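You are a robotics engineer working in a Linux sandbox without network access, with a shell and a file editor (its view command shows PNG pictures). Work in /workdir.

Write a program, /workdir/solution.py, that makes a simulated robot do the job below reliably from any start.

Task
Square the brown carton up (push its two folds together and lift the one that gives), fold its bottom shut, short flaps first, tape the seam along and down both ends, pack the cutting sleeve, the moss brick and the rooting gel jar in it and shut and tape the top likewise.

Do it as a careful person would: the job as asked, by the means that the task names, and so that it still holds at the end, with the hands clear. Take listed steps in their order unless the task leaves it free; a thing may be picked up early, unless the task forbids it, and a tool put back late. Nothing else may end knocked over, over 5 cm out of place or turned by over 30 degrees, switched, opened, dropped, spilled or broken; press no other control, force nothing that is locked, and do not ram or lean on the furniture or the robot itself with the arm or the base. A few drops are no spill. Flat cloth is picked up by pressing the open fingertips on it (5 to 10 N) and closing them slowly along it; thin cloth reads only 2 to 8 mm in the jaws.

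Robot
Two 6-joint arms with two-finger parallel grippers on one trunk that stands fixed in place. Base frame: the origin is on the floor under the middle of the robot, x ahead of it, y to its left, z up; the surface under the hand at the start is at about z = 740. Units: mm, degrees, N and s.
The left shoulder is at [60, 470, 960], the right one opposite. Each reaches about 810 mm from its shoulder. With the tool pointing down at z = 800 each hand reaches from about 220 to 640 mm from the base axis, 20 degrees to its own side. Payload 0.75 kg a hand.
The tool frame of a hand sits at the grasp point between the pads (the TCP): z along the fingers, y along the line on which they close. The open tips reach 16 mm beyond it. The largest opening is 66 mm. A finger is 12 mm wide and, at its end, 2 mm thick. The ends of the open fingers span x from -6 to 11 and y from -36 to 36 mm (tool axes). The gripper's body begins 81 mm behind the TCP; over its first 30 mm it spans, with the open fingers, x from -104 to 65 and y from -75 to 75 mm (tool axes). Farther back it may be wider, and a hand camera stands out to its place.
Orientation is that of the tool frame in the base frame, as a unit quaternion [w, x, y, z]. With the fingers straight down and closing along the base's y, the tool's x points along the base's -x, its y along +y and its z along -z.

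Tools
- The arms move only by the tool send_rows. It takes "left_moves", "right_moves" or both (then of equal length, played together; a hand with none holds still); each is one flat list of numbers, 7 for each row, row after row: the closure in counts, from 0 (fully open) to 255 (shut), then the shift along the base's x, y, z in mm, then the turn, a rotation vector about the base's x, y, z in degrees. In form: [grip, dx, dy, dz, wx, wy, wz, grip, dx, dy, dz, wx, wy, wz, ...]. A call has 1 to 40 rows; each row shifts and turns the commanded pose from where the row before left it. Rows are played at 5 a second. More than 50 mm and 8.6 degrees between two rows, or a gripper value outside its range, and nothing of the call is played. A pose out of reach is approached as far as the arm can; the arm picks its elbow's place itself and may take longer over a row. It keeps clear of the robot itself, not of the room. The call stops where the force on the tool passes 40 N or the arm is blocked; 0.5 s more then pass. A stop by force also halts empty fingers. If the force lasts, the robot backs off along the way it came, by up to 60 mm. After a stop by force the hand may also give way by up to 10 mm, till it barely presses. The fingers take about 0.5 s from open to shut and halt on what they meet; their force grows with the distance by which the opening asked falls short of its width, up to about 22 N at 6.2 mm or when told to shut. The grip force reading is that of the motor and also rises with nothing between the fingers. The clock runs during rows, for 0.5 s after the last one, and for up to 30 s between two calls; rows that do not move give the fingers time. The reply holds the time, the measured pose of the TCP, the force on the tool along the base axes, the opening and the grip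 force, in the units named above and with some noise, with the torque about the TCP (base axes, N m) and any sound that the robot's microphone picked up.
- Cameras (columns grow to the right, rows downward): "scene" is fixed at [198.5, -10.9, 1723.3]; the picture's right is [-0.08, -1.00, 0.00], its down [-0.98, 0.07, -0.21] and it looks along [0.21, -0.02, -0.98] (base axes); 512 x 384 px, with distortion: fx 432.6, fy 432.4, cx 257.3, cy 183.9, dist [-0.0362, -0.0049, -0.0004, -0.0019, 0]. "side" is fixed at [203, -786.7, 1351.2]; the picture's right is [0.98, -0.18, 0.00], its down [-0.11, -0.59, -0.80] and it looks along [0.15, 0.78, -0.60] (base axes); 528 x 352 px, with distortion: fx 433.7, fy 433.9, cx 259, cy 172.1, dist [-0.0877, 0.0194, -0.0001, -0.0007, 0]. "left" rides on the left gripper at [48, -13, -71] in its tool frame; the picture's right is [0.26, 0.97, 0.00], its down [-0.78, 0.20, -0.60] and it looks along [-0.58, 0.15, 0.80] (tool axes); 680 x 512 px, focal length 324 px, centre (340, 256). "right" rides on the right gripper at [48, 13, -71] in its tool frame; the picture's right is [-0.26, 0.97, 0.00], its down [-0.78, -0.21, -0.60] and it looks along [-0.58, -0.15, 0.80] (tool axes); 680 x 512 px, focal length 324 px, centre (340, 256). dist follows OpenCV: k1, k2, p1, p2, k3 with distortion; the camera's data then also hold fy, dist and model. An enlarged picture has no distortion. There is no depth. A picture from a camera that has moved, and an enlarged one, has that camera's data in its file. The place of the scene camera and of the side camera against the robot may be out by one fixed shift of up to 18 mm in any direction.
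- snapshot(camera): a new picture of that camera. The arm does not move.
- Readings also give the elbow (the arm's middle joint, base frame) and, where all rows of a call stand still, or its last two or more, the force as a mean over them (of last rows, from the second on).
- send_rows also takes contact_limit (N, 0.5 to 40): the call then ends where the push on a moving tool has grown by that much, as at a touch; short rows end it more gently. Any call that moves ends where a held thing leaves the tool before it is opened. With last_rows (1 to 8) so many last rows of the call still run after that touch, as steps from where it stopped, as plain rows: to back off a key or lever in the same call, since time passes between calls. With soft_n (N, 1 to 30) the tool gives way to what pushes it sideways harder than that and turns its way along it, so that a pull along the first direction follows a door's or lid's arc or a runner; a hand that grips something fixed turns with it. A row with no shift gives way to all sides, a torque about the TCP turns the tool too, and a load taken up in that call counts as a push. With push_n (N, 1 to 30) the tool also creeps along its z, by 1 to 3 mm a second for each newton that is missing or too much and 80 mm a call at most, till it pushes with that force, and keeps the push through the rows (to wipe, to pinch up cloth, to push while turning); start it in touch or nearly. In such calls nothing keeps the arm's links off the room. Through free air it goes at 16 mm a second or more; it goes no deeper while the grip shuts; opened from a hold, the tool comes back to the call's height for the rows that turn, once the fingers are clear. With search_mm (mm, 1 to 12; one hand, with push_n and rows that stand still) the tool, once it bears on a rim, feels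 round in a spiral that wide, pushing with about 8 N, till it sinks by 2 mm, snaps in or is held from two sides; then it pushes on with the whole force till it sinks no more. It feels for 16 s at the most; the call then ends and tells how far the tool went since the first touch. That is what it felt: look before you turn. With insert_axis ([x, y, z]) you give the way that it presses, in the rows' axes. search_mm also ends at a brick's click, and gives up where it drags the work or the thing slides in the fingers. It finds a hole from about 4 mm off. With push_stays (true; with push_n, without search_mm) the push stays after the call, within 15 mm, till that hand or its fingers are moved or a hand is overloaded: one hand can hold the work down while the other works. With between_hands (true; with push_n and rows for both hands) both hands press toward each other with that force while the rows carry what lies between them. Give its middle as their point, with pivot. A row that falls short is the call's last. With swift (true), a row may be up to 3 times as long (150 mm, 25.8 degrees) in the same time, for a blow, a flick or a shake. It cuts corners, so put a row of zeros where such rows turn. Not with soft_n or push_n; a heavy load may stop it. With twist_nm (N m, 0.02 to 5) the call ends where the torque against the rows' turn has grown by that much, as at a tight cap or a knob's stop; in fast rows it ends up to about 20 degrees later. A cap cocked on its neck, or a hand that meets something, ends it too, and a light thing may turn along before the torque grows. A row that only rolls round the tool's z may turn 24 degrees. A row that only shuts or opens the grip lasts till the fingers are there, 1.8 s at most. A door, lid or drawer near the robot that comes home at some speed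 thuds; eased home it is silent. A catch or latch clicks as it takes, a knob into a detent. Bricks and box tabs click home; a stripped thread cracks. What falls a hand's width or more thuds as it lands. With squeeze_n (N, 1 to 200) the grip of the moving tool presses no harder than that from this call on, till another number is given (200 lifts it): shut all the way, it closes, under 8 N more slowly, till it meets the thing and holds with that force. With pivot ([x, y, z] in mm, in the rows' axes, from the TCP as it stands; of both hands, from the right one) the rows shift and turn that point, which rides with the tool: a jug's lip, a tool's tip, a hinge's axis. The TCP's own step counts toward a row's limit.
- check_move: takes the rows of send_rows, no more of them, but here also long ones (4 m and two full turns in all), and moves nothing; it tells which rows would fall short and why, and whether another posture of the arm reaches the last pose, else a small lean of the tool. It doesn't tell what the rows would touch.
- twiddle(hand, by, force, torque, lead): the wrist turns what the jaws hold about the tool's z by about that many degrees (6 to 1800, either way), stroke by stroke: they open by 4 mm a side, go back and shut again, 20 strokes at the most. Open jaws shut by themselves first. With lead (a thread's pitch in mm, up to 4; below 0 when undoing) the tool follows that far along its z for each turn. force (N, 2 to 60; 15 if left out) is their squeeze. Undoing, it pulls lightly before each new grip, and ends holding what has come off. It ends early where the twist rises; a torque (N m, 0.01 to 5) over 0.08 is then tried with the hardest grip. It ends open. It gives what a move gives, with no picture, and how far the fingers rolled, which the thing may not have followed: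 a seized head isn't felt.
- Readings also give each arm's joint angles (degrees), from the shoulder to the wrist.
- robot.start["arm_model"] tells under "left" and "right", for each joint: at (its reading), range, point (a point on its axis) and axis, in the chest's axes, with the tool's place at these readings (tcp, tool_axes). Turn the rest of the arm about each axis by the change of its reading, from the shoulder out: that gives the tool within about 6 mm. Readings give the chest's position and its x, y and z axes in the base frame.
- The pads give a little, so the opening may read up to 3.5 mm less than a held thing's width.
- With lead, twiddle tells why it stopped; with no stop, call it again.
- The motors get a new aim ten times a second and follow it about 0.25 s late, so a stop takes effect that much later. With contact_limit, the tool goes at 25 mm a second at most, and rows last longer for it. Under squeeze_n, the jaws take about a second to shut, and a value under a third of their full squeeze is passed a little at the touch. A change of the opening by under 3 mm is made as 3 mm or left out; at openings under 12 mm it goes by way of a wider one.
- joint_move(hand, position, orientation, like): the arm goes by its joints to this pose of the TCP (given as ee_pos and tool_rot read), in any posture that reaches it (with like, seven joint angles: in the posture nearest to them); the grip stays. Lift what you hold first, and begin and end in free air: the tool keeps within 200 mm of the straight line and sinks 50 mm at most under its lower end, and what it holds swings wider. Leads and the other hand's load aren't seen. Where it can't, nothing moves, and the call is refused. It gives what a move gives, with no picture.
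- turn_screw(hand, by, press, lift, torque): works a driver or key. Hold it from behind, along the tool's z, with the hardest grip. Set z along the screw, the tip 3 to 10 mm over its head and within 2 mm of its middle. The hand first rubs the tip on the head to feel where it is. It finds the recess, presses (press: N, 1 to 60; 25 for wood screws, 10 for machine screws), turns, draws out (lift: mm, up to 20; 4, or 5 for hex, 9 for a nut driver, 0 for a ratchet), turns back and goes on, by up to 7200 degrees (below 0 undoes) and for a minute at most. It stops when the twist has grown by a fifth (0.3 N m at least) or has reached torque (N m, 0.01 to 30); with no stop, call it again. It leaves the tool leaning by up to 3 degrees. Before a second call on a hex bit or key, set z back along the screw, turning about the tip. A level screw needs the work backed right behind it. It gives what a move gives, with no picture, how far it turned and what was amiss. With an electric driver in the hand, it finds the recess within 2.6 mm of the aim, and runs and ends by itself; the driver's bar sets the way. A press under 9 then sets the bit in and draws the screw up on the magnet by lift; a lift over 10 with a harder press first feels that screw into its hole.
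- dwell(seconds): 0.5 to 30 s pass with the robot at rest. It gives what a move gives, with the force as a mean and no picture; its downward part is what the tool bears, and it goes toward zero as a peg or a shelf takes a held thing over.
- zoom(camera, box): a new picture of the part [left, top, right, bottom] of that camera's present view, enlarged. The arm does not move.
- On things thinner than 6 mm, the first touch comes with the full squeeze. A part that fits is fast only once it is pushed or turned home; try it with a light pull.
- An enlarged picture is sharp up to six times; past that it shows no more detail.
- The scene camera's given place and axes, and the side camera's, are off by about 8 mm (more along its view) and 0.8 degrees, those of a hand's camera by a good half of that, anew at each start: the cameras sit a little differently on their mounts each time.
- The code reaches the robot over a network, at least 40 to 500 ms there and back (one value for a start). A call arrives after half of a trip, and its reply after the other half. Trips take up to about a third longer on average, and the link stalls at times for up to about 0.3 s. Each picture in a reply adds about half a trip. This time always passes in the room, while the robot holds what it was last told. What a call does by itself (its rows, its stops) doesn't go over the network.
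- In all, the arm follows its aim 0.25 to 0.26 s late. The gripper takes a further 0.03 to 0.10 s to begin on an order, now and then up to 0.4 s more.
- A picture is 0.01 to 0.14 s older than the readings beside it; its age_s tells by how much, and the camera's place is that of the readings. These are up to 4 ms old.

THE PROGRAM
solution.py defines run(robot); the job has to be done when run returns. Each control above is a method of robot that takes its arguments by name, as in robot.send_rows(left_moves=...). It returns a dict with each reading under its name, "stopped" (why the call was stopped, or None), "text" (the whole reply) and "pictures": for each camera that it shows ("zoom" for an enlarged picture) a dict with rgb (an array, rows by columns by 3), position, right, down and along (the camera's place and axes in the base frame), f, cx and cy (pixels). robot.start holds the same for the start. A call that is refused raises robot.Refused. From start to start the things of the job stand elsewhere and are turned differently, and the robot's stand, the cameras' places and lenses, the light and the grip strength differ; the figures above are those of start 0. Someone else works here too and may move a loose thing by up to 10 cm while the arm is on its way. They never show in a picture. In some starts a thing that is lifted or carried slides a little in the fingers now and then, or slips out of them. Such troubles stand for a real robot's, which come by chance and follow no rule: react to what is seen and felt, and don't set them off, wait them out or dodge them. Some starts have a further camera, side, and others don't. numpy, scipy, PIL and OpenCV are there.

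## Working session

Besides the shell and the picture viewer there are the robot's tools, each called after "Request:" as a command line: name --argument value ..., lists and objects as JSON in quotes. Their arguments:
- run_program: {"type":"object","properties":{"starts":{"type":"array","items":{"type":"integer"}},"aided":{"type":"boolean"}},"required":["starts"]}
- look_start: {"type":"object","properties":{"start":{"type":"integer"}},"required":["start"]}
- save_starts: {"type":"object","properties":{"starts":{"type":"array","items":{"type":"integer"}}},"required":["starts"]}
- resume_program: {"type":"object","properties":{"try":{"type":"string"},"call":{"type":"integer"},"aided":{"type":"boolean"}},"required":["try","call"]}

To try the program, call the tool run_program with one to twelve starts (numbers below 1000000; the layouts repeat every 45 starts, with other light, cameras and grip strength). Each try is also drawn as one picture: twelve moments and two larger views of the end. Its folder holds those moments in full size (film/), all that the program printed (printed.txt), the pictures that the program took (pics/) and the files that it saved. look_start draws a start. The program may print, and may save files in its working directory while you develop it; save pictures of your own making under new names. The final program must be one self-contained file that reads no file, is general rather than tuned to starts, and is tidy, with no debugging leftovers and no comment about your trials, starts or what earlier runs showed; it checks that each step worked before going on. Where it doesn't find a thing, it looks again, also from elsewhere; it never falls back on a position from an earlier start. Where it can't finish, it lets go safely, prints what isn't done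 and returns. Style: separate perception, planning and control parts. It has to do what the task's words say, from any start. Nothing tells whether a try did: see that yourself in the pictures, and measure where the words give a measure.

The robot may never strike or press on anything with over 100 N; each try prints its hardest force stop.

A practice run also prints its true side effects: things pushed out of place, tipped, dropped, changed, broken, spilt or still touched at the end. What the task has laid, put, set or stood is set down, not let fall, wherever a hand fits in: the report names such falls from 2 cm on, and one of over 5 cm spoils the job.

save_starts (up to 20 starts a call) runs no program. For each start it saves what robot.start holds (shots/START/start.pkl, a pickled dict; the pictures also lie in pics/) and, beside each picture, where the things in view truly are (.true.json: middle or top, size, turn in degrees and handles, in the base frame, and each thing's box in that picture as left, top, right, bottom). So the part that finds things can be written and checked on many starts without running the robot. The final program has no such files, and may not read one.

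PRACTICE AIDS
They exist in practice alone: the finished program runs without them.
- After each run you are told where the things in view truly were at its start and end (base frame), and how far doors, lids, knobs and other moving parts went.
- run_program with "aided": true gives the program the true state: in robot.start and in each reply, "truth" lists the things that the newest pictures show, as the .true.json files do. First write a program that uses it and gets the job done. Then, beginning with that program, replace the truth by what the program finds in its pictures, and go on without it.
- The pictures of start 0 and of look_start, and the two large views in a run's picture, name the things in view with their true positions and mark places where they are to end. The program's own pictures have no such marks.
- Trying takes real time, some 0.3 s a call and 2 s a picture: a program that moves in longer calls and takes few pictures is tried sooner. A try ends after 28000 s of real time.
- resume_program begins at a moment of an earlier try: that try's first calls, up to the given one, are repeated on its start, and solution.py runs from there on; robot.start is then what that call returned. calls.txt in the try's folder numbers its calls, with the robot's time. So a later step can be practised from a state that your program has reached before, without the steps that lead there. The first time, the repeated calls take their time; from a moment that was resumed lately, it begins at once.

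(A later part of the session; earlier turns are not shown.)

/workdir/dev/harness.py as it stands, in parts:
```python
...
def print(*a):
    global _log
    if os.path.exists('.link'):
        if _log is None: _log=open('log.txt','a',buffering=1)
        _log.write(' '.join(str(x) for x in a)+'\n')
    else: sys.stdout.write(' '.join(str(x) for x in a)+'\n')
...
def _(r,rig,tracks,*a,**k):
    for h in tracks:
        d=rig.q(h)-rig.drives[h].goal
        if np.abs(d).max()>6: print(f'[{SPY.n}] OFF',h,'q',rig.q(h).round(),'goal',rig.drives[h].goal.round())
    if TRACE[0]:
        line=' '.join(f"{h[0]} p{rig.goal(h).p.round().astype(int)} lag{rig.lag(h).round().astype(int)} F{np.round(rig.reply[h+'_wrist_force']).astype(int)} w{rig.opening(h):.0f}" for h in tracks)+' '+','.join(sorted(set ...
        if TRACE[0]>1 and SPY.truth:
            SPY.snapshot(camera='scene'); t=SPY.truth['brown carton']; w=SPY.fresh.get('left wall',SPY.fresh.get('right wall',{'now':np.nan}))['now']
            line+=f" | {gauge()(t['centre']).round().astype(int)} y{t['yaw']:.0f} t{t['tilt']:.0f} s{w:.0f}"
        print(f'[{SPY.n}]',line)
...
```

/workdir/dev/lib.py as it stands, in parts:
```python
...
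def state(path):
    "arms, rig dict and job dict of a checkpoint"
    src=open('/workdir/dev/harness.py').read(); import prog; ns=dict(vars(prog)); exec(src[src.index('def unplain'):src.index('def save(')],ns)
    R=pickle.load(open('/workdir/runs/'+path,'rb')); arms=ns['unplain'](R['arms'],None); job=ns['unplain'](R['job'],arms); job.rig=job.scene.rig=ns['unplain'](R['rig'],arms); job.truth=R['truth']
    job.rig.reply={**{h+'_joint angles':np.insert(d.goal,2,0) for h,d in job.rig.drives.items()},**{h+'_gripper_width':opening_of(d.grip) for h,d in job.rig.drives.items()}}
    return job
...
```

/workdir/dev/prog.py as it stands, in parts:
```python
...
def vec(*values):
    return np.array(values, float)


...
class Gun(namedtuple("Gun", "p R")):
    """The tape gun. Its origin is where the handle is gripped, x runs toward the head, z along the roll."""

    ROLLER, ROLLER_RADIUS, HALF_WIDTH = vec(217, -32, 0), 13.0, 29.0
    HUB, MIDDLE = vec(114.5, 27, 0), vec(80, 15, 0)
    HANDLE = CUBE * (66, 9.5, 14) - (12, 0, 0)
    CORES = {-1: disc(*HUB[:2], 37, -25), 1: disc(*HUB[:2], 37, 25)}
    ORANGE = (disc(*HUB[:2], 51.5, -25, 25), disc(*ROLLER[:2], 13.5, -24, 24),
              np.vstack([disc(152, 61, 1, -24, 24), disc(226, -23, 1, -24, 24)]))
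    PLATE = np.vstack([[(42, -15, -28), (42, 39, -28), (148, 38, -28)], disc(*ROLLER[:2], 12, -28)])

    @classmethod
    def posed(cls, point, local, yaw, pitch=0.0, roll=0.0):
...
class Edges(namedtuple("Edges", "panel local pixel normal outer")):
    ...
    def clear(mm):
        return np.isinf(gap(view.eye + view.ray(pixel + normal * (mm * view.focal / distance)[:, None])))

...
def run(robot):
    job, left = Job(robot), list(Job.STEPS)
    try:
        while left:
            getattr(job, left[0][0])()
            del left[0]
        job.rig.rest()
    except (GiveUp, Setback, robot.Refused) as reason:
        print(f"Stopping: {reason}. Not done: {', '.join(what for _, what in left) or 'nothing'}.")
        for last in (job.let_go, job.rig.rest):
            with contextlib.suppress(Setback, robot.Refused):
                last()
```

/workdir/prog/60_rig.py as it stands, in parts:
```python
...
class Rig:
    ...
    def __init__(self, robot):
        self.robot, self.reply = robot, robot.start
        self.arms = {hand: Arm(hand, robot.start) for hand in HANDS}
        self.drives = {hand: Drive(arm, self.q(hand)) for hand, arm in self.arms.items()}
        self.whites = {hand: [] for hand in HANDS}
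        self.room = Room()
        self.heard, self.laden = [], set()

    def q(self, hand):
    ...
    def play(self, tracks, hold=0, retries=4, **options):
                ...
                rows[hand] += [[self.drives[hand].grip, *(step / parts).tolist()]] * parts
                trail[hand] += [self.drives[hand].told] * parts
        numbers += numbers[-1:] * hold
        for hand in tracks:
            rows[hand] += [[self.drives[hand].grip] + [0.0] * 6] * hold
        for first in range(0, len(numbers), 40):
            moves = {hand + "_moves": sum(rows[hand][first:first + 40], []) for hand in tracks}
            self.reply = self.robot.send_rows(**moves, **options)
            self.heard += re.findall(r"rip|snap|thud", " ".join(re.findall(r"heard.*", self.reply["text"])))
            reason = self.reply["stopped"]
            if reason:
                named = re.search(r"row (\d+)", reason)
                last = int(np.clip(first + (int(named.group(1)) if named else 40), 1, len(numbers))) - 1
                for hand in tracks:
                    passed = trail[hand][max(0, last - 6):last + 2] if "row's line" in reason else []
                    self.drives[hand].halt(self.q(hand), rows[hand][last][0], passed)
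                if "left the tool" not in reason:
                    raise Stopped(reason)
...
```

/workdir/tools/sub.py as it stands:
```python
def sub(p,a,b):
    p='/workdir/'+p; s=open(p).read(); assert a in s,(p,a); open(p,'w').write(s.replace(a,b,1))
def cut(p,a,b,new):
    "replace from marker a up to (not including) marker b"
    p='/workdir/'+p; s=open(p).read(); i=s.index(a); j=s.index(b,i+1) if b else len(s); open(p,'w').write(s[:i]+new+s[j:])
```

```bash
cd /workdir && PYTHONPATH=tools python - <<'E'
from sub import *
sub('prog/60_rig.py',"        self.heard, self.laden = [], set()\n","        self.laden = set()\n")
sub('prog/60_rig.py',"""            self.heard += re.findall(r"rip|snap|thud", " ".join(re.findall(r"heard.*", self.reply["text"])))\n""","")
sub('prog/30_things.py',"    ROLLER, ROLLER_RADIUS, HALF_WIDTH = vec(217, -32, 0), 13.0, 29.0\n","    ROLLER, HALF_WIDTH = vec(217, -32, 0), 29.0\n")
sub('prog/70_job.py',"    except (GiveUp, Setback, robot.Refused) as reason:\n","    except Exception as reason:\n")
sub('prog/70_job.py',"            with contextlib.suppress(Setback, robot.Refused):\n                last()","            with contextlib.suppress(Exception):\n                last()")
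sub('dev/harness.py',"+' '+','.join(sorted(set(rig.heard))); rig.heard.clear()","")
E
grep -n "ROLLER_RADIUS\|heard" prog/*.py dev/harness.py; tail -16 prog/70_job.py
cat > final.sh <<'E'
#!/bin/bash
cd /workdir; dev/build.sh; python - <<'P'
open('solution.py','w').write(open('dev/prog.py').read().rstrip()+'\n')
P
python -c "import ast;ast.parse(open('solution.py').read()); exec(open('solution.py').read()); print(run)"; md5sum solution.py; wc -l solution.py
E
chmod +x final.sh; ./final.sh; cp -r prog old/prog_121; grep -n "open(\|pickle\|truth\|import " solution.py
```

```text
             ("shut", "fold the bottom shut"), ("tape", "tape the bottom"), ("turn_over", "turn the carton over"),
             ("pack", "pack the goods"), ("shut", "fold the top shut"), ("tape", "tape the top"))


def run(robot):
    job, left = Job(robot), list(Job.STEPS)
    try:
        while left:
            getattr(job, left[0][0])()
            del left[0]
        job.rig.rest()
    except Exception as reason:
        print(f"Stopping: {reason}. Not done: {', '.join(what for _, what in left) or 'nothing'}.")
        for last in (job.let_go, job.rig.rest):
                last()
<function run at 0x7fd5c47a5b20>
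c0768a078da3b317a2c9621a58c5fd1b  solution.py
2572 solution.py
6:import contextlib
7:import itertools
8:import re
9:from collections import namedtuple
11:import cv2
12:import numpy as np
13:from numpy.linalg import norm
14:from scipy.spatial.transform import Rotation
207:    `errors` holds what lies between the readings and the truth: joint offsets, the camera's
```

Request:
run_program --starts '[103,104,105,106,107,108,109,110,111,112,113,114]'

```text
start 103: the program ran to its end; ended at 2093 s after 834 calls; force stops 0; side effects: none; picture: runs/121_start103/film.png
truly, at the start (base frame, mm): brown carton middle [398.0, -235.0, 742.0], turned -98.0 degrees; cutting sleeve middle [515.0, 47.0, 759.0], turned -95.0 degrees; brown carton inside top [354.0, -229.0, 818.0], turned -98.0 degrees; moss brick middle [412.0, 34.0, 756.0], turned -71.0 degrees; rooting gel jar middle [322.0, 89.0, 760.0], turned -93.0 degrees; brown carton back wall middle [376.0, -384.0, 751.0], turned to 178.0 degrees (shut 90.0, open 0.0); brown carton back bottom flap middle [288.0, -371.0, 751.0], turned to 0.0 degrees (shut 90.0, open 0.0); brown carton left wall middle [403.0, -201.0, 748.0], turned to 2.0 degrees (shut 90.0, open 0.0); brown carton back top flap middle [464.0, -397.0, 751.0], turned to 0.0 degrees (shut 90.0, open 0.0); brown carton front bottom flap middle [310.0, -222.0, 742.0], turned to 0.0 degrees (shut 90.0, open 0.0); brown carton front top flap middle [486.0, -248.0, 742.0], turned to 0.0 degrees (shut 90.0, open 0.0); brown carton left bottom flap middle [319.0, -188.0, 748.0], turned to 0.0 degrees (shut 90.0, open 0.0); brown carton left top flap middle [487.0, -213.0, 748.0], turned to 0.0 degrees (shut 90.0, open 0.0);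 red tape gun middle [370.0, -591.0, 769.0], turned 12.0 degrees; carton leaflet middle [678.0, 93.0, 873.0], turned -83.0 degrees
truly, at the end (base frame, mm): brown carton middle [469.0, -45.0, 792.0], turned -90.0 degrees; cutting sleeve middle [392.0, -43.0, 762.0], turned -3.0 degrees; moss brick middle [421.0, -44.0, 797.0], turned -180.0 degrees; rooting gel jar middle [342.0, -45.0, 801.0], turned -145.0 degrees; red tape gun middle [375.0, -590.0, 769.0], turned 11.0 degrees; brown carton right top flap middle [392.0, -118.0, 837.0], turned to 93.8 degrees (shut 90.0, open 0.0); brown carton right wall middle [392.0, -156.0, 792.0], turned to 90.0 degrees (shut 90.0, open 0.0)
truly, parts that move: brown carton back wall turns from 90 (shut) to 0 (open) degrees: 178 at the start, 45 to 178 on the way, 90 at the end; brown carton back bottom flap turns from 90 (shut) to 0 (open) degrees: 0 at the start, -1.4 to 90.5 on the way, 90 at the end; brown carton left wall turns from 90 (shut) to 0 (open) degrees: 2 at the start, 2 to 135 on the way, 90 at the end; brown carton back top flap turns from 90 (shut) to 0 (open) degrees: 0 at the start, -1.9 to 90.6 on the way, 90.6 at the end; brown carton front bottom flap turns from 90 (shut) to 0 (open) degrees: 0 at the start, -1.2 to 90.5 on the way, 90 at the end; brown carton front top flap turns from 90 (shut) to 0 (open) degrees: 0 at the start, -0.9 to 90.6 on the way, 90.5 at the end; brown carton left bottom flap turns from 90 (shut) to 0 (open) degrees: 0 at the start, 0 to 155.9 on the way, 89.7 at the end; brown carton left top flap turns from 90 (shut) to 0 (open) degrees: 0 at the start, 0 to 158.5 on the way, 93.6 at the end
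Trying to pack the cutting sleeve: the cutting sleeve is not where it was.

start 104: the program ran to its end; ended at 2169 s after 827 calls; force stops 0; side effects: none; picture: runs/121_start104/film.png
truly, at the start (base frame, mm): brown carton middle [467.0, -148.0, 742.0], turned -106.0 degrees; cutting sleeve middle [562.0, 68.0, 759.0], turned -93.0 degrees; brown carton inside top [425.0, -135.0, 818.0], turned -106.0 degrees; moss brick middle [465.0, 52.0, 756.0], turned -91.0 degrees; rooting gel jar middle [362.0, 79.0, 760.0], turned -85.0 degrees; brown carton back bottom flap middle [340.0, -266.0, 751.0], turned to 0.0 degrees (shut 90.0, open 0.0); brown carton back wall middle [425.0, -291.0, 751.0], turned to 178.0 degrees (shut 90.0, open 0.0); brown carton right bottom flap middle [334.0, -301.0, 744.0], turned to -0.0 degrees (shut 90.0, open 0.0); brown carton left bottom flap middle [396.0, -90.0, 748.0], turned to 0.0 degrees (shut 90.0, open 0.0); brown carton right wall middle [415.0, -325.0, 744.0], turned to 2.0 degrees (shut 90.0, open 0.0); brown carton front bottom flap middle [382.0, -122.0, 742.0], turned to 0.0 degrees (shut 90.0, open 0.0); brown carton left wall middle [477.0, -114.0, 748.0], turned to 2.0 degrees (shut 90.0, open 0.0); brown carton back top flap middle [510.0, -316.0, 751.0], turned to 0.0 degrees (shut 90.0, open 0.0); brown carton right top flap middle [496.0, -349.0, 744.0], turned to -0.0 degrees (shut 90.0, open 0.0); brown carton front top flap middle [553.0, -173.0, 742.0], turned to 0.0 degrees (shut 90.0, open 0.0); brown carton left top flap middle [559.0, -138.0, 748.0], turned to 0.0 degrees (shut 90.0, open 0.0)
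truly, at the end (base frame, mm): brown carton middle [312.0, -42.0, 792.0], turned 87.0 degrees; cutting sleeve middle [392.0, -47.0, 763.0], turned -4.0 degrees; brown carton inside top [388.0, -46.0, 748.0], turned 87.0 degrees; moss brick middle [416.0, -46.0, 798.0], turned 177.0 degrees; rooting gel jar middle [344.0, -43.0, 801.0], turned -140.0 degrees; brown carton left top flap middle [384.0, -118.0, 835.0], turned to 96.9 degrees (shut 90.0, open 0.0); brown carton left wall middle [383.0, -156.0, 792.0], turned to 88.6 degrees (shut 90.0, open 0.0); red tape gun middle [498.0, -658.0, 769.0], turned 13.0 degrees
truly, parts that move: brown carton back bottom flap turns from 90 (shut) to 0 (open) degrees: 0 at the start, -1.4 to 90.5 on the way, 90 at the end; brown carton back wall turns from 90 (shut) to 0 (open) degrees: 178 at the start, 45 to 178 on the way, 91.4 at the end; brown carton right bottom flap turns from 90 (shut) to 0 (open) degrees: -0 at the start, -0 to 162.2 on the way, 91.1 at the end; brown carton left bottom flap turns from 90 (shut) to 0 (open) degrees: 0 at the start, 0 to 163.8 on the way, 92.6 at the end; brown carton right wall turns from 90 (shut) to 0 (open) degrees: 2 at the start, 2 to 135 on the way, 88.6 at the end; brown carton front bottom flap turns from 90 (shut) to 0 (open) degrees: 0 at the start, -1.4 to 90.6 on the way, 90 at the end; brown carton left wall turns from 90 (shut) to 0 (open) degrees: 2 at the start, 2 to 135 on the way, 88.6 at the end; brown carton back top flap turns from 90 (shut) to 0 (open) degrees: 0 at the start, -0.7 to 90.9 on the way, 90.8 at the end

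start 105: the program ran to its end; ended at 2602 s after 885 calls; force stops 0; side effects: none; picture: runs/121_start105/film.png
truly, at the start (base frame, mm): brown carton middle [376.0, -133.0, 742.0], turned -100.0 degrees; cutting sleeve middle [506.0, 68.0, 759.0], turned -109.0 degrees; brown carton inside top [332.0, -125.0, 818.0], turned -100.0 degrees; moss brick middle [418.0, 70.0, 756.0], turned -91.0 degrees; rooting gel jar middle [324.0, 115.0, 760.0], turned -69.0 degrees; brown carton back top flap middle [437.0, -296.0, 751.0], turned to 0.0 degrees (shut 90.0, open 0.0); brown carton back wall middle [349.0, -281.0, 751.0], turned to 178.0 degrees (shut 90.0, open 0.0); brown carton back bottom flap middle [262.0, -265.0, 751.0], turned to 0.0 degrees (shut 90.0, open 0.0); brown carton front top flap middle [463.0, -149.0, 742.0], turned to 0.0 degrees (shut 90.0, open 0.0); brown carton left top flap middle [465.0, -113.0, 748.0], turned to 0.0 degrees (shut 90.0, open 0.0); brown carton left wall middle [382.0, -99.0, 748.0], turned to 2.0 degrees (shut 90.0, open 0.0); red tape gun middle [459.0, -546.0, 769.0], turned -16.0 degrees; brown carton front bottom flap middle [288.0, -118.0, 742.0], turned to 0.0 degrees (shut 90.0, open 0.0); brown carton left bottom flap middle [298.0, -84.0, 748.0], turned to 0.0 degrees (shut 90.0, open 0.0); carton leaflet middle [685.0, 66.0, 873.0], turned -85.0 degrees; yellow t-shirt middle [808.0, -326.0, 772.0], its own corners (two of the hem, then the upper outer ends) [[729.0, -330.0, 741.0], [801.0, -322.0, 741.0], [857.0, -424.0, 741.0], [753.0, -249.0, 741.0]], the middle of its top edge [892.0, -348.0, 745.0], 20% lying open
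truly, at the end (base frame, mm): brown carton middle [473.0, -46.0, 792.0], turned -87.0 degrees; cutting sleeve middle [398.0, -48.0, 763.0], turned 3.0 degrees; brown carton inside top [396.0, -50.0, 748.0], turned -87.0 degrees; moss brick middle [423.0, -47.0, 798.0], turned -178.0 degrees; rooting gel jar middle [351.0, -52.0, 802.0], turned -117.0 degrees; red tape gun middle [465.0, -547.0, 769.0], turned -16.0 degrees; brown carton right top flap middle [400.0, -123.0, 834.0], turned to 97.8 degrees (shut 90.0, open 0.0); brown carton right wall middle [401.0, -160.0, 792.0], turned to 90.9 degrees (shut 90.0, open 0.0)
truly, parts that move: brown carton back top flap turns from 90 (shut) to 0 (open) degrees: 0 at the start, -1.1 to 90.6 on the way, 90.6 at the end; brown carton back wall turns from 90 (shut) to 0 (open) degrees: 178 at the start, 45 to 178 on the way, 89.1 at the end; brown carton back bottom flap turns from 90 (shut) to 0 (open) degrees: 0 at the start, 0 to 91 on the way, 90.1 at the end; brown carton front top flap turns from 90 (shut) to 0 (open) degrees: 0 at the start, -1 to 90.8 on the way, 90.6 at the end; brown carton left top flap turns from 90 (shut) to 0 (open) degrees: 0 at the start, 0 to 161.5 on the way, 96 at the end; brown carton left wall turns from 90 (shut) to 0 (open) degrees: 2 at the start, 2 to 135 on the way, 90.9 at the end; brown carton front bottom flap turns from 90 (shut) to 0 (open) degrees: 0 at the start, 0 to 90.7 on the way, 90.1 at the end; brown carton left bottom flap turns from 90 (shut) to 0 (open) degrees: 0 at the start, 0 to 164.3 on the way, 95.5 at the end
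Trying to put the goods aside: stopped in row 5 (left hand): the held thing left the tool; the commanded pose is now the measured one.
Trying to turn the carton: the carton is not where it was.
Trying to turn the carton: the carton is not where it was.
Trying to tape the seam: stopped in row 9 (right hand): the held thing left the tool; the commanded pose is now the measured one.

start 106: the program ran to its end; ended at 2128 s after 810 calls; force stops 0; side effects: none; picture: runs/121_start106/film.png
truly, at the start (base frame, mm): brown carton middle [433.0, -102.0, 742.0], turned -100.0 degrees; cutting sleeve middle [550.0, 104.0, 759.0], turned -81.0 degrees; brown carton inside top [389.0, -94.0, 818.0], turned -100.0 degrees; moss brick middle [462.0, 121.0, 756.0], turned -90.0 degrees; rooting gel jar middle [367.0, 118.0, 760.0], turned -93.0 degrees; brown carton back wall middle [407.0, -249.0, 751.0], turned to 178.0 degrees (shut 90.0, open 0.0); brown carton back bottom flap middle [319.0, -233.0, 751.0], turned to 0.0 degrees (shut 90.0, open 0.0); brown carton front bottom flap middle [346.0, -86.0, 742.0], turned to 0.0 degrees (shut 90.0, open 0.0); brown carton left bottom flap middle [356.0, -52.0, 748.0], turned to 0.0 degrees (shut 90.0, open 0.0); brown carton back top flap middle [494.0, -265.0, 751.0], turned to 0.0 degrees (shut 90.0, open 0.0); brown carton left wall middle [440.0, -67.0, 748.0], turned to 2.0 degrees (shut 90.0, open 0.0); brown carton front top flap middle [521.0, -117.0, 742.0], turned to 0.0 degrees (shut 90.0, open 0.0); brown carton left top flap middle [523.0, -82.0, 748.0], turned to 0.0 degrees (shut 90.0, open 0.0); carton leaflet middle [733.0, 72.0, 873.0], turned -102.0 degrees
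truly, at the end (base frame, mm): brown carton middle [470.0, -36.0, 792.0], turned -89.0 degrees; cutting sleeve middle [395.0, -39.0, 763.0], turned 1.0 degrees; brown carton inside top [393.0, -38.0, 748.0], turned -89.0 degrees; moss brick middle [420.0, -37.0, 798.0], turned -179.0 degrees; rooting gel jar middle [342.0, -41.0, 802.0], turned -145.0 degrees; red tape gun middle [475.0, -563.0, 769.0], turned 20.0 degrees; brown carton right top flap middle [395.0, -110.0, 834.0], turned to 97.9 degrees (shut 90.0, open 0.0); brown carton right wall middle [395.0, -148.0, 792.0], turned to 91.1 degrees (shut 90.0, open 0.0)
truly, parts that move: brown carton back wall turns from 90 (shut) to 0 (open) degrees: 178 at the start, 45 to 178 on the way, 88.9 at the end; brown carton back bottom flap turns from 90 (shut) to 0 (open) degrees: 0 at the start, -1.4 to 90.8 on the way, 90 at the end; brown carton front bottom flap turns from 90 (shut) to 0 (open) degrees: 0 at the start, -1.5 to 90.8 on the way, 90 at the end; brown carton left bottom flap turns from 90 (shut) to 0 (open) degrees: 0 at the start, 0 to 162.4 on the way, 93 at the end; brown carton back top flap turns from 90 (shut) to 0 (open) degrees: 0 at the start, -1.3 to 90.7 on the way, 90.7 at the end; brown carton left wall turns from 90 (shut) to 0 (open) degrees: 2 at the start, 2 to 135 on the way, 91.1 at the end; brown carton front top flap turns from 90 (shut) to 0 (open) degrees: 0 at the start, -0.9 to 90.7 on the way, 90.7 at the end; brown carton left top flap turns from 90 (shut) to 0 (open) degrees: 0 at the start, 0 to 164 on the way, 97.3 at the end

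start 107: the program ran to its end; ended at 2248 s after 821 calls; force stops 0; side effects: none; picture: runs/121_start107/film.png
truly, at the start (base frame, mm): brown carton middle [411.0, -132.0, 742.0], turned -92.0 degrees; cutting sleeve middle [562.0, 65.0, 759.0], turned -95.0 degrees; brown carton inside top [367.0, -131.0, 818.0], turned -92.0 degrees; moss brick middle [454.0, 40.0, 756.0], turned -89.0 degrees; rooting gel jar middle [364.0, 70.0, 760.0], turned -81.0 degrees; brown carton back top flap middle [494.0, -285.0, 751.0], turned to 0.0 degrees (shut 90.0, open 0.0); brown carton back wall middle [406.0, -282.0, 751.0], turned to 178.0 degrees (shut 90.0, open 0.0); brown carton back bottom flap middle [317.0, -279.0, 751.0], turned to 0.0 degrees (shut 90.0, open 0.0); brown carton right bottom flap middle [319.0, -314.0, 744.0], turned to -0.0 degrees (shut 90.0, open 0.0); brown carton front top flap middle [500.0, -136.0, 742.0], turned to 0.0 degrees (shut 90.0, open 0.0); brown carton left top flap middle [497.0, -100.0, 748.0], turned to 0.0 degrees (shut 90.0, open 0.0); brown carton left wall middle [413.0, -97.0, 748.0], turned to 2.0 degrees (shut 90.0, open 0.0); brown carton left bottom flap middle [328.0, -94.0, 748.0], turned to 0.0 degrees (shut 90.0, open 0.0); brown carton front bottom flap middle [322.0, -129.0, 742.0], turned to 0.0 degrees (shut 90.0, open 0.0); red tape gun middle [473.0, -657.0, 769.0], turned -17.0 degrees
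truly, at the end (base frame, mm): brown carton middle [309.0, -49.0, 792.0], turned 88.0 degrees; cutting sleeve middle [390.0, -52.0, 763.0], turned -3.0 degrees; brown carton inside top [385.0, -51.0, 748.0], turned 88.0 degrees; moss brick middle [415.0, -51.0, 798.0], turned 178.0 degrees; rooting gel jar middle [337.0, -51.0, 801.0], turned -135.0 degrees; brown carton left top flap middle [382.0, -124.0, 835.0], turned to 95.8 degrees (shut 90.0, open 0.0); brown carton left wall middle [382.0, -162.0, 792.0], turned to 88.7 degrees (shut 90.0, open 0.0); red tape gun middle [484.0, -664.0, 769.0], turned -17.0 degrees
truly, parts that move: brown carton back top flap turns from 90 (shut) to 0 (open) degrees: 0 at the start, -0.6 to 90.8 on the way, 90.7 at the end; brown carton back wall turns from 90 (shut) to 0 (open) degrees: 178 at the start, 45 to 178 on the way, 91.3 at the end; brown carton back bottom flap turns from 90 (shut) to 0 (open) degrees: 0 at the start, -1.4 to 90.6 on the way, 90 at the end; brown carton right bottom flap turns from 90 (shut) to 0 (open) degrees: -0 at the start, -0 to 163.7 on the way, 91.3 at the end; brown carton front top flap turns from 90 (shut) to 0 (open) degrees: 0 at the start, -1.1 to 90.6 on the way, 90.6 at the end; brown carton left top flap turns from 90 (shut) to 0 (open) degrees: 0 at the start, 0 to 171.4 on the way, 95.8 at the end; brown carton left wall turns from 90 (shut) to 0 (open) degrees: 2 at the start, 2 to 135 on the way, 88.7 at the end; brown carton left bottom flap turns from 90 (shut) to 0 (open) degrees: 0 at the start, 0 to 161.3 on the way, 89.9 at the end

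start 108: the program ran to its end; ended at 2232 s after 928 calls; force stops 0; side effects: none; picture: runs/121_start108/film.png
truly, at the start (base frame, mm): brown carton middle [472.0, -168.0, 742.0], turned -82.0 degrees; cutting sleeve middle [595.0, 61.0, 759.0], turned -93.0 degrees; brown carton inside top [428.0, -174.0, 818.0], turned -82.0 degrees; moss brick middle [497.0, 45.0, 756.0], turned -79.0 degrees; rooting gel jar middle [417.0, 71.0, 760.0], turned -87.0 degrees; brown carton back bottom flap middle [405.0, -329.0, 751.0], turned to 0.0 degrees (shut 90.0, open 0.0); brown carton back wall middle [493.0, -316.0, 751.0], turned to 178.0 degrees (shut 90.0, open 0.0); brown carton right bottom flap middle [414.0, -363.0, 744.0], turned to -0.0 degrees (shut 90.0, open 0.0); brown carton right wall middle [498.0, -351.0, 744.0], turned to 2.0 degrees (shut 90.0, open 0.0); brown carton back top flap middle [581.0, -304.0, 751.0], turned to 0.0 degrees (shut 90.0, open 0.0); brown carton right top flap middle [582.0, -339.0, 744.0], turned to -0.0 degrees (shut 90.0, open 0.0); brown carton front bottom flap middle [384.0, -180.0, 742.0], turned to 0.0 degrees (shut 90.0, open 0.0); brown carton left bottom flap middle [383.0, -145.0, 748.0], turned to 0.0 degrees (shut 90.0, open 0.0); brown carton left wall middle [467.0, -133.0, 748.0], turned to 2.0 degrees (shut 90.0, open 0.0); brown carton front top flap middle [560.0, -155.0, 742.0], turned to 0.0 degrees (shut 90.0, open 0.0); brown carton left top flap middle [551.0, -121.0, 748.0], turned to 0.0 degrees (shut 90.0, open 0.0)
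truly, at the end (base frame, mm): brown carton middle [464.0, -37.0, 792.0], turned -88.0 degrees; cutting sleeve middle [392.0, -42.0, 763.0], turned 2.0 degrees; brown carton inside top [388.0, -40.0, 748.0], turned -88.0 degrees; moss brick middle [420.0, -41.0, 797.0], turned -178.0 degrees; rooting gel jar middle [337.0, 199.0, 760.0], turned -86.0 degrees; brown carton right top flap middle [391.0, -113.0, 836.0], turned to 95.3 degrees (shut 90.0, open 0.0); brown carton right wall middle [392.0, -151.0, 792.0], turned to 91.1 degrees (shut 90.0, open 0.0)
truly, parts that move: brown carton back bottom flap turns from 90 (shut) to 0 (open) degrees: 0 at the start, 0 to 90.8 on the way, 90 at the end; brown carton back wall turns from 90 (shut) to 0 (open) degrees: 178 at the start, 45 to 178 on the way, 88.9 at the end; brown carton right bottom flap turns from 90 (shut) to 0 (open) degrees: -0 at the start, -0 to 162.2 on the way, 92.4 at the end; brown carton right wall turns from 90 (shut) to 0 (open) degrees: 2 at the start, 2 to 135 on the way, 91.1 at the end; brown carton back top flap turns from 90 (shut) to 0 (open) degrees: 0 at the start, -0.5 to 90.6 on the way, 90.6 at the end; brown carton right top flap turns from 90 (shut) to 0 (open) degrees: -0 at the start, -0 to 163.8 on the way, 95.3 at the end; brown carton front bottom flap turns from 90 (shut) to 0 (open) degrees: 0 at the start, 0 to 90.7 on the way, 90 at the end; brown carton left bottom flap turns from 90 (shut) to 0 (open) degrees: 0 at the start, 0 to 161.1 on the way, 91.9 at the end
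Trying to put the goods aside: stopped in row 6 (left hand): the held thing left the tool; the commanded pose is now the measured one.
Trying to pack the rooting gel jar: the rooting gel jar is not between the fingers.

start 109: the program ran to its end; ended at 1960 s after 826 calls; force stops 0; side effects: none; picture: runs/121_start109/film.png
truly, at the start (base frame, mm): brown carton middle [427.0, -98.0, 742.0], turned -94.0 degrees; cutting sleeve middle [563.0, 161.0, 759.0], turned -102.0 degrees; brown carton inside top [383.0, -95.0, 818.0], turned -94.0 degrees; moss brick middle [473.0, 174.0, 756.0], turned -78.0 degrees; rooting gel jar middle [374.0, 161.0, 760.0], turned -103.0 degrees; brown carton left bottom flap middle [345.0, -57.0, 748.0], turned to 0.0 degrees (shut 90.0, open 0.0); brown carton left wall middle [430.0, -63.0, 748.0], turned to 2.0 degrees (shut 90.0, open 0.0); brown carton front bottom flap middle [339.0, -92.0, 742.0], turned to 0.0 degrees (shut 90.0, open 0.0); brown carton back bottom flap middle [328.0, -241.0, 751.0], turned to 0.0 degrees (shut 90.0, open 0.0); brown carton back wall middle [417.0, -247.0, 751.0], turned to 178.0 degrees (shut 90.0, open 0.0); brown carton right bottom flap middle [330.0, -276.0, 744.0], turned to -0.0 degrees (shut 90.0, open 0.0); brown carton left top flap middle [515.0, -69.0, 748.0], turned to 0.0 degrees (shut 90.0, open 0.0); brown carton right wall middle [415.0, -283.0, 744.0], turned to 2.0 degrees (shut 90.0, open 0.0); brown carton front top flap middle [516.0, -104.0, 742.0], turned to 0.0 degrees (shut 90.0, open 0.0); brown carton back top flap middle [506.0, -254.0, 751.0], turned to 0.0 degrees (shut 90.0, open 0.0); brown carton right top flap middle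 [499.0, -288.0, 744.0], turned to -0.0 degrees (shut 90.0, open 0.0)
truly, at the end (base frame, mm): brown carton middle [313.0, -41.0, 792.0], turned 91.0 degrees; cutting sleeve middle [394.0, -45.0, 763.0], turned 0.0 degrees; brown carton inside top [390.0, -40.0, 748.0], turned 91.0 degrees; moss brick middle [419.0, -42.0, 798.0], turned 180.0 degrees; rooting gel jar middle [341.0, -46.0, 801.0], turned -155.0 degrees; red tape gun middle [498.0, -539.0, 769.0], turned -18.0 degrees; brown carton left top flap middle [392.0, -115.0, 836.0], turned to 95.5 degrees (shut 90.0, open 0.0); brown carton left wall middle [392.0, -153.0, 792.0], turned to 90.7 degrees (shut 90.0, open 0.0)
truly, parts that move: brown carton left bottom flap turns from 90 (shut) to 0 (open) degrees: 0 at the start, 0 to 160.2 on the way, 91 at the end; brown carton left wall turns from 90 (shut) to 0 (open) degrees: 2 at the start, 2 to 135 on the way, 90.7 at the end; brown carton front bottom flap turns from 90 (shut) to 0 (open) degrees: 0 at the start, -1.5 to 90.6 on the way, 90 at the end; brown carton back bottom flap turns from 90 (shut) to 0 (open) degrees: 0 at the start, -1.4 to 90.6 on the way, 90 at the end; brown carton back wall turns from 90 (shut) to 0 (open) degrees: 178 at the start, 45 to 178 on the way, 89.3 at the end; brown carton right bottom flap turns from 90 (shut) to 0 (open) degrees: -0 at the start, -0 to 161.8 on the way, 91.9 at the end; brown carton left top flap turns from 90 (shut) to 0 (open) degrees: 0 at the start, 0 to 160.6 on the way, 95.5 at the end; brown carton right wall turns from 90 (shut) to 0 (open) degrees: 2 at the start, 2 to 135 on the way, 90.7 at the end
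Trying to put the goods aside: stopped in row 5 (left hand): the held thing left the tool; the commanded pose is now the measured one.

start 110: the program ran to its end; ended at 2148 s after 914 calls; force stops 0; side effects: none; picture: runs/121_start110/film.png
truly, at the start (base frame, mm): brown carton middle [381.0, -202.0, 742.0], turned -111.0 degrees; cutting sleeve middle [517.0, -10.0, 759.0], turned -93.0 degrees; brown carton inside top [339.0, -186.0, 818.0], turned -111.0 degrees; moss brick middle [424.0, 19.0, 756.0], turned -90.0 degrees; rooting gel jar middle [317.0, 8.0, 760.0], turned -97.0 degrees; brown carton back wall middle [328.0, -342.0, 751.0], turned to 178.0 degrees (shut 90.0, open 0.0); brown carton back top flap middle [411.0, -374.0, 751.0], turned to 0.0 degrees (shut 90.0, open 0.0); brown carton back bottom flap middle [245.0, -311.0, 751.0], turned to 0.0 degrees (shut 90.0, open 0.0); brown carton front top flap middle [464.0, -233.0, 742.0], turned to 0.0 degrees (shut 90.0, open 0.0); brown carton left wall middle [393.0, -169.0, 748.0], turned to 2.0 degrees (shut 90.0, open 0.0); brown carton left top flap middle [472.0, -199.0, 748.0], turned to 0.0 degrees (shut 90.0, open 0.0); brown carton front bottom flap middle [297.0, -171.0, 742.0], turned to 0.0 degrees (shut 90.0, open 0.0); brown carton left bottom flap middle [313.0, -139.0, 748.0], turned to 0.0 degrees (shut 90.0, open 0.0); red tape gun middle [446.0, -625.0, 769.0], turned -12.0 degrees; carton leaflet middle [701.0, 42.0, 873.0], turned -94.0 degrees
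truly, at the end (base frame, mm): brown carton middle [312.0, -43.0, 792.0], turned 89.0 degrees; cutting sleeve middle [391.0, -45.0, 763.0], turned -2.0 degrees; brown carton inside top [389.0, -45.0, 748.0], turned 89.0 degrees; moss brick middle [418.0, -47.0, 798.0], turned 179.0 degrees; brown carton left top flap middle [388.0, -119.0, 835.0], turned to 96.3 degrees (shut 90.0, open 0.0); red tape gun middle [452.0, -631.0, 769.0], turned -13.0 degrees; brown carton left wall middle [387.0, -157.0, 792.0], turned to 90.6 degrees (shut 90.0, open 0.0)
truly, parts that move: brown carton back wall turns from 90 (shut) to 0 (open) degrees: 178 at the start, 45 to 178 on the way, 89.4 at the end; brown carton back top flap turns from 90 (shut) to 0 (open) degrees: 0 at the start, -0.3 to 90.8 on the way, 90.6 at the end; brown carton back bottom flap turns from 90 (shut) to 0 (open) degrees: 0 at the start, -1.4 to 90.7 on the way, 90 at the end; brown carton front top flap turns from 90 (shut) to 0 (open) degrees: 0 at the start, -0.6 to 90.7 on the way, 90.7 at the end; brown carton left wall turns from 90 (shut) to 0 (open) degrees: 2 at the start, 2 to 135 on the way, 90.6 at the end; brown carton left top flap turns from 90 (shut) to 0 (open) degrees: 0 at the start, 0 to 163.1 on the way, 96.3 at the end; brown carton front bottom flap turns from 90 (shut) to 0 (open) degrees: 0 at the start, -1.5 to 90.7 on the way, 90 at the end; brown carton left bottom flap turns from 90 (shut) to 0 (open) degrees: 0 at the start, 0 to 163.5 on the way, 91.3 at the end
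Trying to put the goods aside: the rooting gel jar is not between the fingers.
Trying to tape the seam: stopped in row 5 (right hand): the held thing left the tool; the commanded pose is now the measured one.

start 111: the program ran to its end; ended at 2104 s after 852 calls; force stops 0; side effects: none; picture: runs/121_start111/film.png
truly, at the start (base frame, mm): brown carton middle [373.0, -171.0, 742.0], turned -61.0 degrees; cutting sleeve middle [512.0, 83.0, 759.0], turned -121.0 degrees; brown carton inside top [335.0, -193.0, 818.0], turned -61.0 degrees; moss brick middle [402.0, 82.0, 756.0], turned -91.0 degrees; rooting gel jar middle [319.0, 129.0, 760.0], turned -123.0 degrees; brown carton back wall middle [447.0, -302.0, 751.0], turned to 178.0 degrees (shut 90.0, open 0.0); brown carton back bottom flap middle [369.0, -345.0, 751.0], turned to 0.0 degrees (shut 90.0, open 0.0); brown carton left top flap middle [430.0, -99.0, 748.0], turned to 0.0 degrees (shut 90.0, open 0.0); brown carton back top flap middle [524.0, -258.0, 751.0], turned to 0.0 degrees (shut 90.0, open 0.0); brown carton left wall middle [356.0, -140.0, 748.0], turned to 2.0 degrees (shut 90.0, open 0.0); brown carton front top flap middle [451.0, -127.0, 742.0], turned to 0.0 degrees (shut 90.0, open 0.0); red tape gun middle [373.0, -556.0, 769.0], turned 26.0 degrees; brown carton left bottom flap middle [282.0, -182.0, 748.0], turned to 0.0 degrees (shut 90.0, open 0.0); brown carton front bottom flap middle [296.0, -214.0, 742.0], turned to 0.0 degrees (shut 90.0, open 0.0); carton leaflet middle [713.0, 136.0, 873.0], turned -86.0 degrees; yellow t-shirt middle [808.0, -326.0, 772.0], its own corners (two of the hem, then the upper outer ends) [[729.0, -330.0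, 741.0], [801.0, -322.0, 741.0], [857.0, -424.0, 741.0], [753.0, -249.0, 741.0]], the middle of its top edge [892.0, -348.0, 745.0], 20% lying open
truly, at the end (base frame, mm): brown carton middle [467.0, -35.0, 792.0], turned -88.0 degrees; cutting sleeve middle [394.0, -38.0, 763.0], turned 2.0 degrees; moss brick middle [418.0, -40.0, 798.0], turned -178.0 degrees; red tape gun middle [376.0, -558.0, 769.0], turned 27.0 degrees; brown carton right top flap middle [393.0, -112.0, 834.0], turned to 97.0 degrees (shut 90.0, open 0.0); brown carton right wall middle [394.0, -150.0, 792.0], turned to 89.4 degrees (shut 90.0, open 0.0)
truly, parts that move: brown carton back wall turns from 90 (shut) to 0 (open) degrees: 178 at the start, 45 to 178 on the way, 90.6 at the end; brown carton back bottom flap turns from 90 (shut) to 0 (open) degrees: 0 at the start, 0 to 90.9 on the way, 90.2 at the end; brown carton left top flap turns from 90 (shut) to 0 (open) degrees: 0 at the start, 0 to 163.1 on the way, 95.8 at the end; brown carton back top flap turns from 90 (shut) to 0 (open) degrees: 0 at the start, -1.1 to 90.7 on the way, 90.7 at the end; brown carton left wall turns from 90 (shut) to 0 (open) degrees: 2 at the start, 2 to 135 on the way, 89.4 at the end; brown carton front top flap turns from 90 (shut) to 0 (open) degrees: 0 at the start, -0.6 to 90.8 on the way, 90.6 at the end; brown carton left bottom flap turns from 90 (shut) to 0 (open) degrees: 0 at the start, 0 to 164.9 on the way, 94.2 at the end; brown carton front bottom flap turns from 90 (shut) to 0 (open) degrees: 0 at the start, 0 to 90.9 on the way, 90.2 at the end
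Trying to turn the carton: the carton is not where it was.
Trying to turn the carton: the carton is not where it was.
Trying to turn the carton: the carton is not where it was.

start 112: the program ran to its end; ended at 2164 s after 790 calls; force stops 0; side effects: none; picture: runs/121_start112/film.png
truly, at the start (base frame, mm): brown carton middle [434.0, -70.0, 742.0], turned -112.0 degrees; cutting sleeve middle [557.0, 200.0, 759.0], turned -90.0 degrees; brown carton inside top [392.0, -53.0, 818.0], turned -112.0 degrees; moss brick middle [435.0, 199.0, 756.0], turned -86.0 degrees; rooting gel jar middle [363.0, 205.0, 760.0], turned -90.0 degrees; brown carton front bottom flap middle [351.0, -37.0, 742.0], turned to 0.0 degrees (shut 90.0, open 0.0); brown carton left bottom flap middle [368.0, -6.0, 748.0], turned to 0.0 degrees (shut 90.0, open 0.0); brown carton back bottom flap middle [296.0, -176.0, 751.0], turned to 0.0 degrees (shut 90.0, open 0.0); brown carton left wall middle [447.0, -37.0, 748.0], turned to 2.0 degrees (shut 90.0, open 0.0); brown carton back wall middle [378.0, -209.0, 751.0], turned to 178.0 degrees (shut 90.0, open 0.0); brown carton left top flap middle [526.0, -69.0, 748.0], turned to 0.0 degrees (shut 90.0, open 0.0); brown carton front top flap middle [516.0, -103.0, 742.0], turned to 0.0 degrees (shut 90.0, open 0.0); brown carton back top flap middle [461.0, -242.0, 751.0], turned to 0.0 degrees (shut 90.0, open 0.0)
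truly, at the end (base frame, mm): brown carton middle [310.0, -41.0, 792.0], turned 89.0 degrees; cutting sleeve middle [388.0, -44.0, 763.0], turned -2.0 degrees; brown carton inside top [387.0, -42.0, 748.0], turned 89.0 degrees; moss brick middle [417.0, -44.0, 798.0], turned -1.0 degrees; rooting gel jar middle [340.0, -43.0, 802.0], turned -142.0 degrees; red tape gun middle [476.0, -452.0, 769.0], turned -15.0 degrees; brown carton left top flap middle [386.0, -116.0, 835.0], turned to 96.5 degrees (shut 90.0, open 0.0); brown carton left wall middle [386.0, -154.0, 792.0], turned to 89.7 degrees (shut 90.0, open 0.0)
truly, parts that move: brown carton front bottom flap turns from 90 (shut) to 0 (open) degrees: 0 at the start, -1.4 to 90.9 on the way, 90.1 at the end; brown carton left bottom flap turns from 90 (shut) to 0 (open) degrees: 0 at the start, 0 to 172 on the way, 91.5 at the end; brown carton back bottom flap turns from 90 (shut) to 0 (open) degrees: 0 at the start, -1.4 to 90.8 on the way, 90.1 at the end; brown carton left wall turns from 90 (shut) to 0 (open) degrees: 2 at the start, 2 to 135 on the way, 89.7 at the end; brown carton back wall turns from 90 (shut) to 0 (open) degrees: 178 at the start, 45 to 178 on the way, 90.3 at the end; brown carton left top flap turns from 90 (shut) to 0 (open) degrees: 0 at the start, 0 to 163.7 on the way, 96.5 at the end; brown carton front top flap turns from 90 (shut) to 0 (open) degrees: 0 at the start, -1.1 to 90.7 on the way, 90.7 at the end; brown carton back top flap turns from 90 (shut) to 0 (open) degrees: 0 at the start, -0.8 to 90.8 on the way, 90.7 at the end

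start 113: the program ran to its end; ended at 2006 s after 805 calls; force stops 0; side effects: none; picture: runs/121_start113/film.png
truly, at the start (base frame, mm): brown carton middle [375.0, -128.0, 742.0], turned -88.0 degrees; cutting sleeve middle [503.0, 94.0, 759.0], turned -98.0 degrees; brown carton inside top [330.0, -130.0, 818.0], turned -88.0 degrees; moss brick middle [405.0, 117.0, 756.0], turned -83.0 degrees; rooting gel jar middle [317.0, 86.0, 760.0], turned -82.0 degrees; brown carton back wall middle [381.0, -278.0, 751.0], turned to 178.0 degrees (shut 90.0, open 0.0); brown carton back bottom flap middle [292.0, -282.0, 751.0], turned to 0.0 degrees (shut 90.0, open 0.0); brown carton back top flap middle [470.0, -274.0, 751.0], turned to 0.0 degrees (shut 90.0, open 0.0); brown carton front bottom flap middle [286.0, -132.0, 742.0], turned to 0.0 degrees (shut 90.0, open 0.0); brown carton left wall middle [373.0, -93.0, 748.0], turned to 2.0 degrees (shut 90.0, open 0.0); brown carton left bottom flap middle [289.0, -97.0, 748.0], turned to 0.0 degrees (shut 90.0, open 0.0); brown carton left top flap middle [458.0, -90.0, 748.0], turned to 0.0 degrees (shut 90.0, open 0.0); brown carton front top flap middle [464.0, -125.0, 742.0], turned to 0.0 degrees (shut 90.0, open 0.0); carton leaflet middle [715.0, 117.0, 873.0], turned -99.0 degrees
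truly, at the end (base frame, mm): brown carton middle [462.0, -47.0, 792.0], turned -90.0 degrees; cutting sleeve middle [388.0, -46.0, 763.0], turned -2.0 degrees; moss brick middle [414.0, -49.0, 798.0], turned -179.0 degrees; brown carton right top flap middle [385.0, -120.0, 837.0], turned to 93.5 degrees (shut 90.0, open 0.0); brown carton right wall middle [385.0, -158.0, 792.0], turned to 90.1 degrees (shut 90.0, open 0.0); red tape gun middle [461.0, -625.0, 769.0], turned -15.0 degrees
truly, parts that move: brown carton back wall turns from 90 (shut) to 0 (open) degrees: 178 at the start, 45 to 178 on the way, 89.9 at the end; brown carton back bottom flap turns from 90 (shut) to 0 (open) degrees: 0 at the start, -1.4 to 90.8 on the way, 90.1 at the end; brown carton back top flap turns from 90 (shut) to 0 (open) degrees: 0 at the start, -1 to 90.6 on the way, 90.6 at the end; brown carton front bottom flap turns from 90 (shut) to 0 (open) degrees: 0 at the start, -1.4 to 90.7 on the way, 90.1 at the end; brown carton left wall turns from 90 (shut) to 0 (open) degrees: 2 at the start, 2 to 135 on the way, 90.1 at the end; brown carton left bottom flap turns from 90 (shut) to 0 (open) degrees: 0 at the start, 0 to 163 on the way, 93 at the end; brown carton left top flap turns from 90 (shut) to 0 (open) degrees: 0 at the start, 0 to 161.2 on the way, 93.6 at the end; brown carton front top flap turns from 90 (shut) to 0 (open) degrees: 0 at the start, -0.7 to 90.6 on the way, 90.5 at the end

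start 114: the program ran to its end; ended at 2218 s after 853 calls; force stops 0; side effects: none; picture: runs/121_start114/film.png
truly, at the start (base frame, mm): brown carton middle [427.0, -92.0, 742.0], turned -94.0 degrees; cutting sleeve middle [564.0, 170.0, 759.0], turned -83.0 degrees; brown carton inside top [383.0, -88.0, 818.0], turned -94.0 degrees; moss brick middle [439.0, 140.0, 756.0], turned -87.0 degrees; rooting gel jar middle [366.0, 146.0, 760.0], turned -84.0 degrees; brown carton back bottom flap middle [328.0, -235.0, 751.0], turned to 0.0 degrees (shut 90.0, open 0.0); brown carton front bottom flap middle [339.0, -85.0, 742.0], turned to 0.0 degrees (shut 90.0, open 0.0); brown carton left bottom flap middle [345.0, -51.0, 748.0], turned to 0.0 degrees (shut 90.0, open 0.0); brown carton back wall middle [417.0, -241.0, 751.0], turned to 178.0 degrees (shut 90.0, open 0.0); brown carton left wall middle [430.0, -56.0, 748.0], turned to 2.0 degrees (shut 90.0, open 0.0); brown carton back top flap middle [506.0, -247.0, 751.0], turned to 0.0 degrees (shut 90.0, open 0.0); brown carton front top flap middle [516.0, -98.0, 742.0], turned to 0.0 degrees (shut 90.0, open 0.0); brown carton left top flap middle [514.0, -62.0, 748.0], turned to 0.0 degrees (shut 90.0, open 0.0)
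truly, at the end (base frame, mm): brown carton middle [309.0, -45.0, 792.0], turned 90.0 degrees; cutting sleeve middle [390.0, -46.0, 763.0], turned 0.0 degrees; brown carton inside top [385.0, -44.0, 748.0], turned 90.0 degrees; moss brick middle [414.0, -42.0, 798.0], turned -179.0 degrees; rooting gel jar middle [340.0, -42.0, 801.0], turned -136.0 degrees; red tape gun middle [468.0, -522.0, 769.0], turned -20.0 degrees; brown carton left top flap middle [386.0, -118.0, 834.0], turned to 97.3 degrees (shut 90.0, open 0.0); brown carton left wall middle [386.0, -156.0, 792.0], turned to 89.7 degrees (shut 90.0, open 0.0)
truly, parts that move: brown carton back bottom flap turns from 90 (shut) to 0 (open) degrees: 0 at the start, -1.4 to 90.8 on the way, 90 at the end; brown carton front bottom flap turns from 90 (shut) to 0 (open) degrees: 0 at the start, -1.4 to 90.8 on the way, 90 at the end; brown carton left bottom flap turns from 90 (shut) to 0 (open) degrees: 0 at the start, 0 to 163.9 on the way, 92.2 at the end; brown carton back wall turns from 90 (shut) to 0 (open) degrees: 178 at the start, 45 to 178 on the way, 90.3 at the end; brown carton left wall turns from 90 (shut) to 0 (open) degrees: 2 at the start, 2 to 135 on the way, 89.7 at the end; brown carton back top flap turns from 90 (shut) to 0 (open) degrees: 0 at the start, -0.6 to 90.8 on the way, 90.7 at the end; brown carton front top flap turns from 90 (shut) to 0 (open) degrees: 0 at the start, -1.3 to 90.8 on the way, 90.8 at the end; brown carton left top flap turns from 90 (shut) to 0 (open) degrees: 0 at the start, 0 to 164.6 on the way, 97.3 at the end
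```

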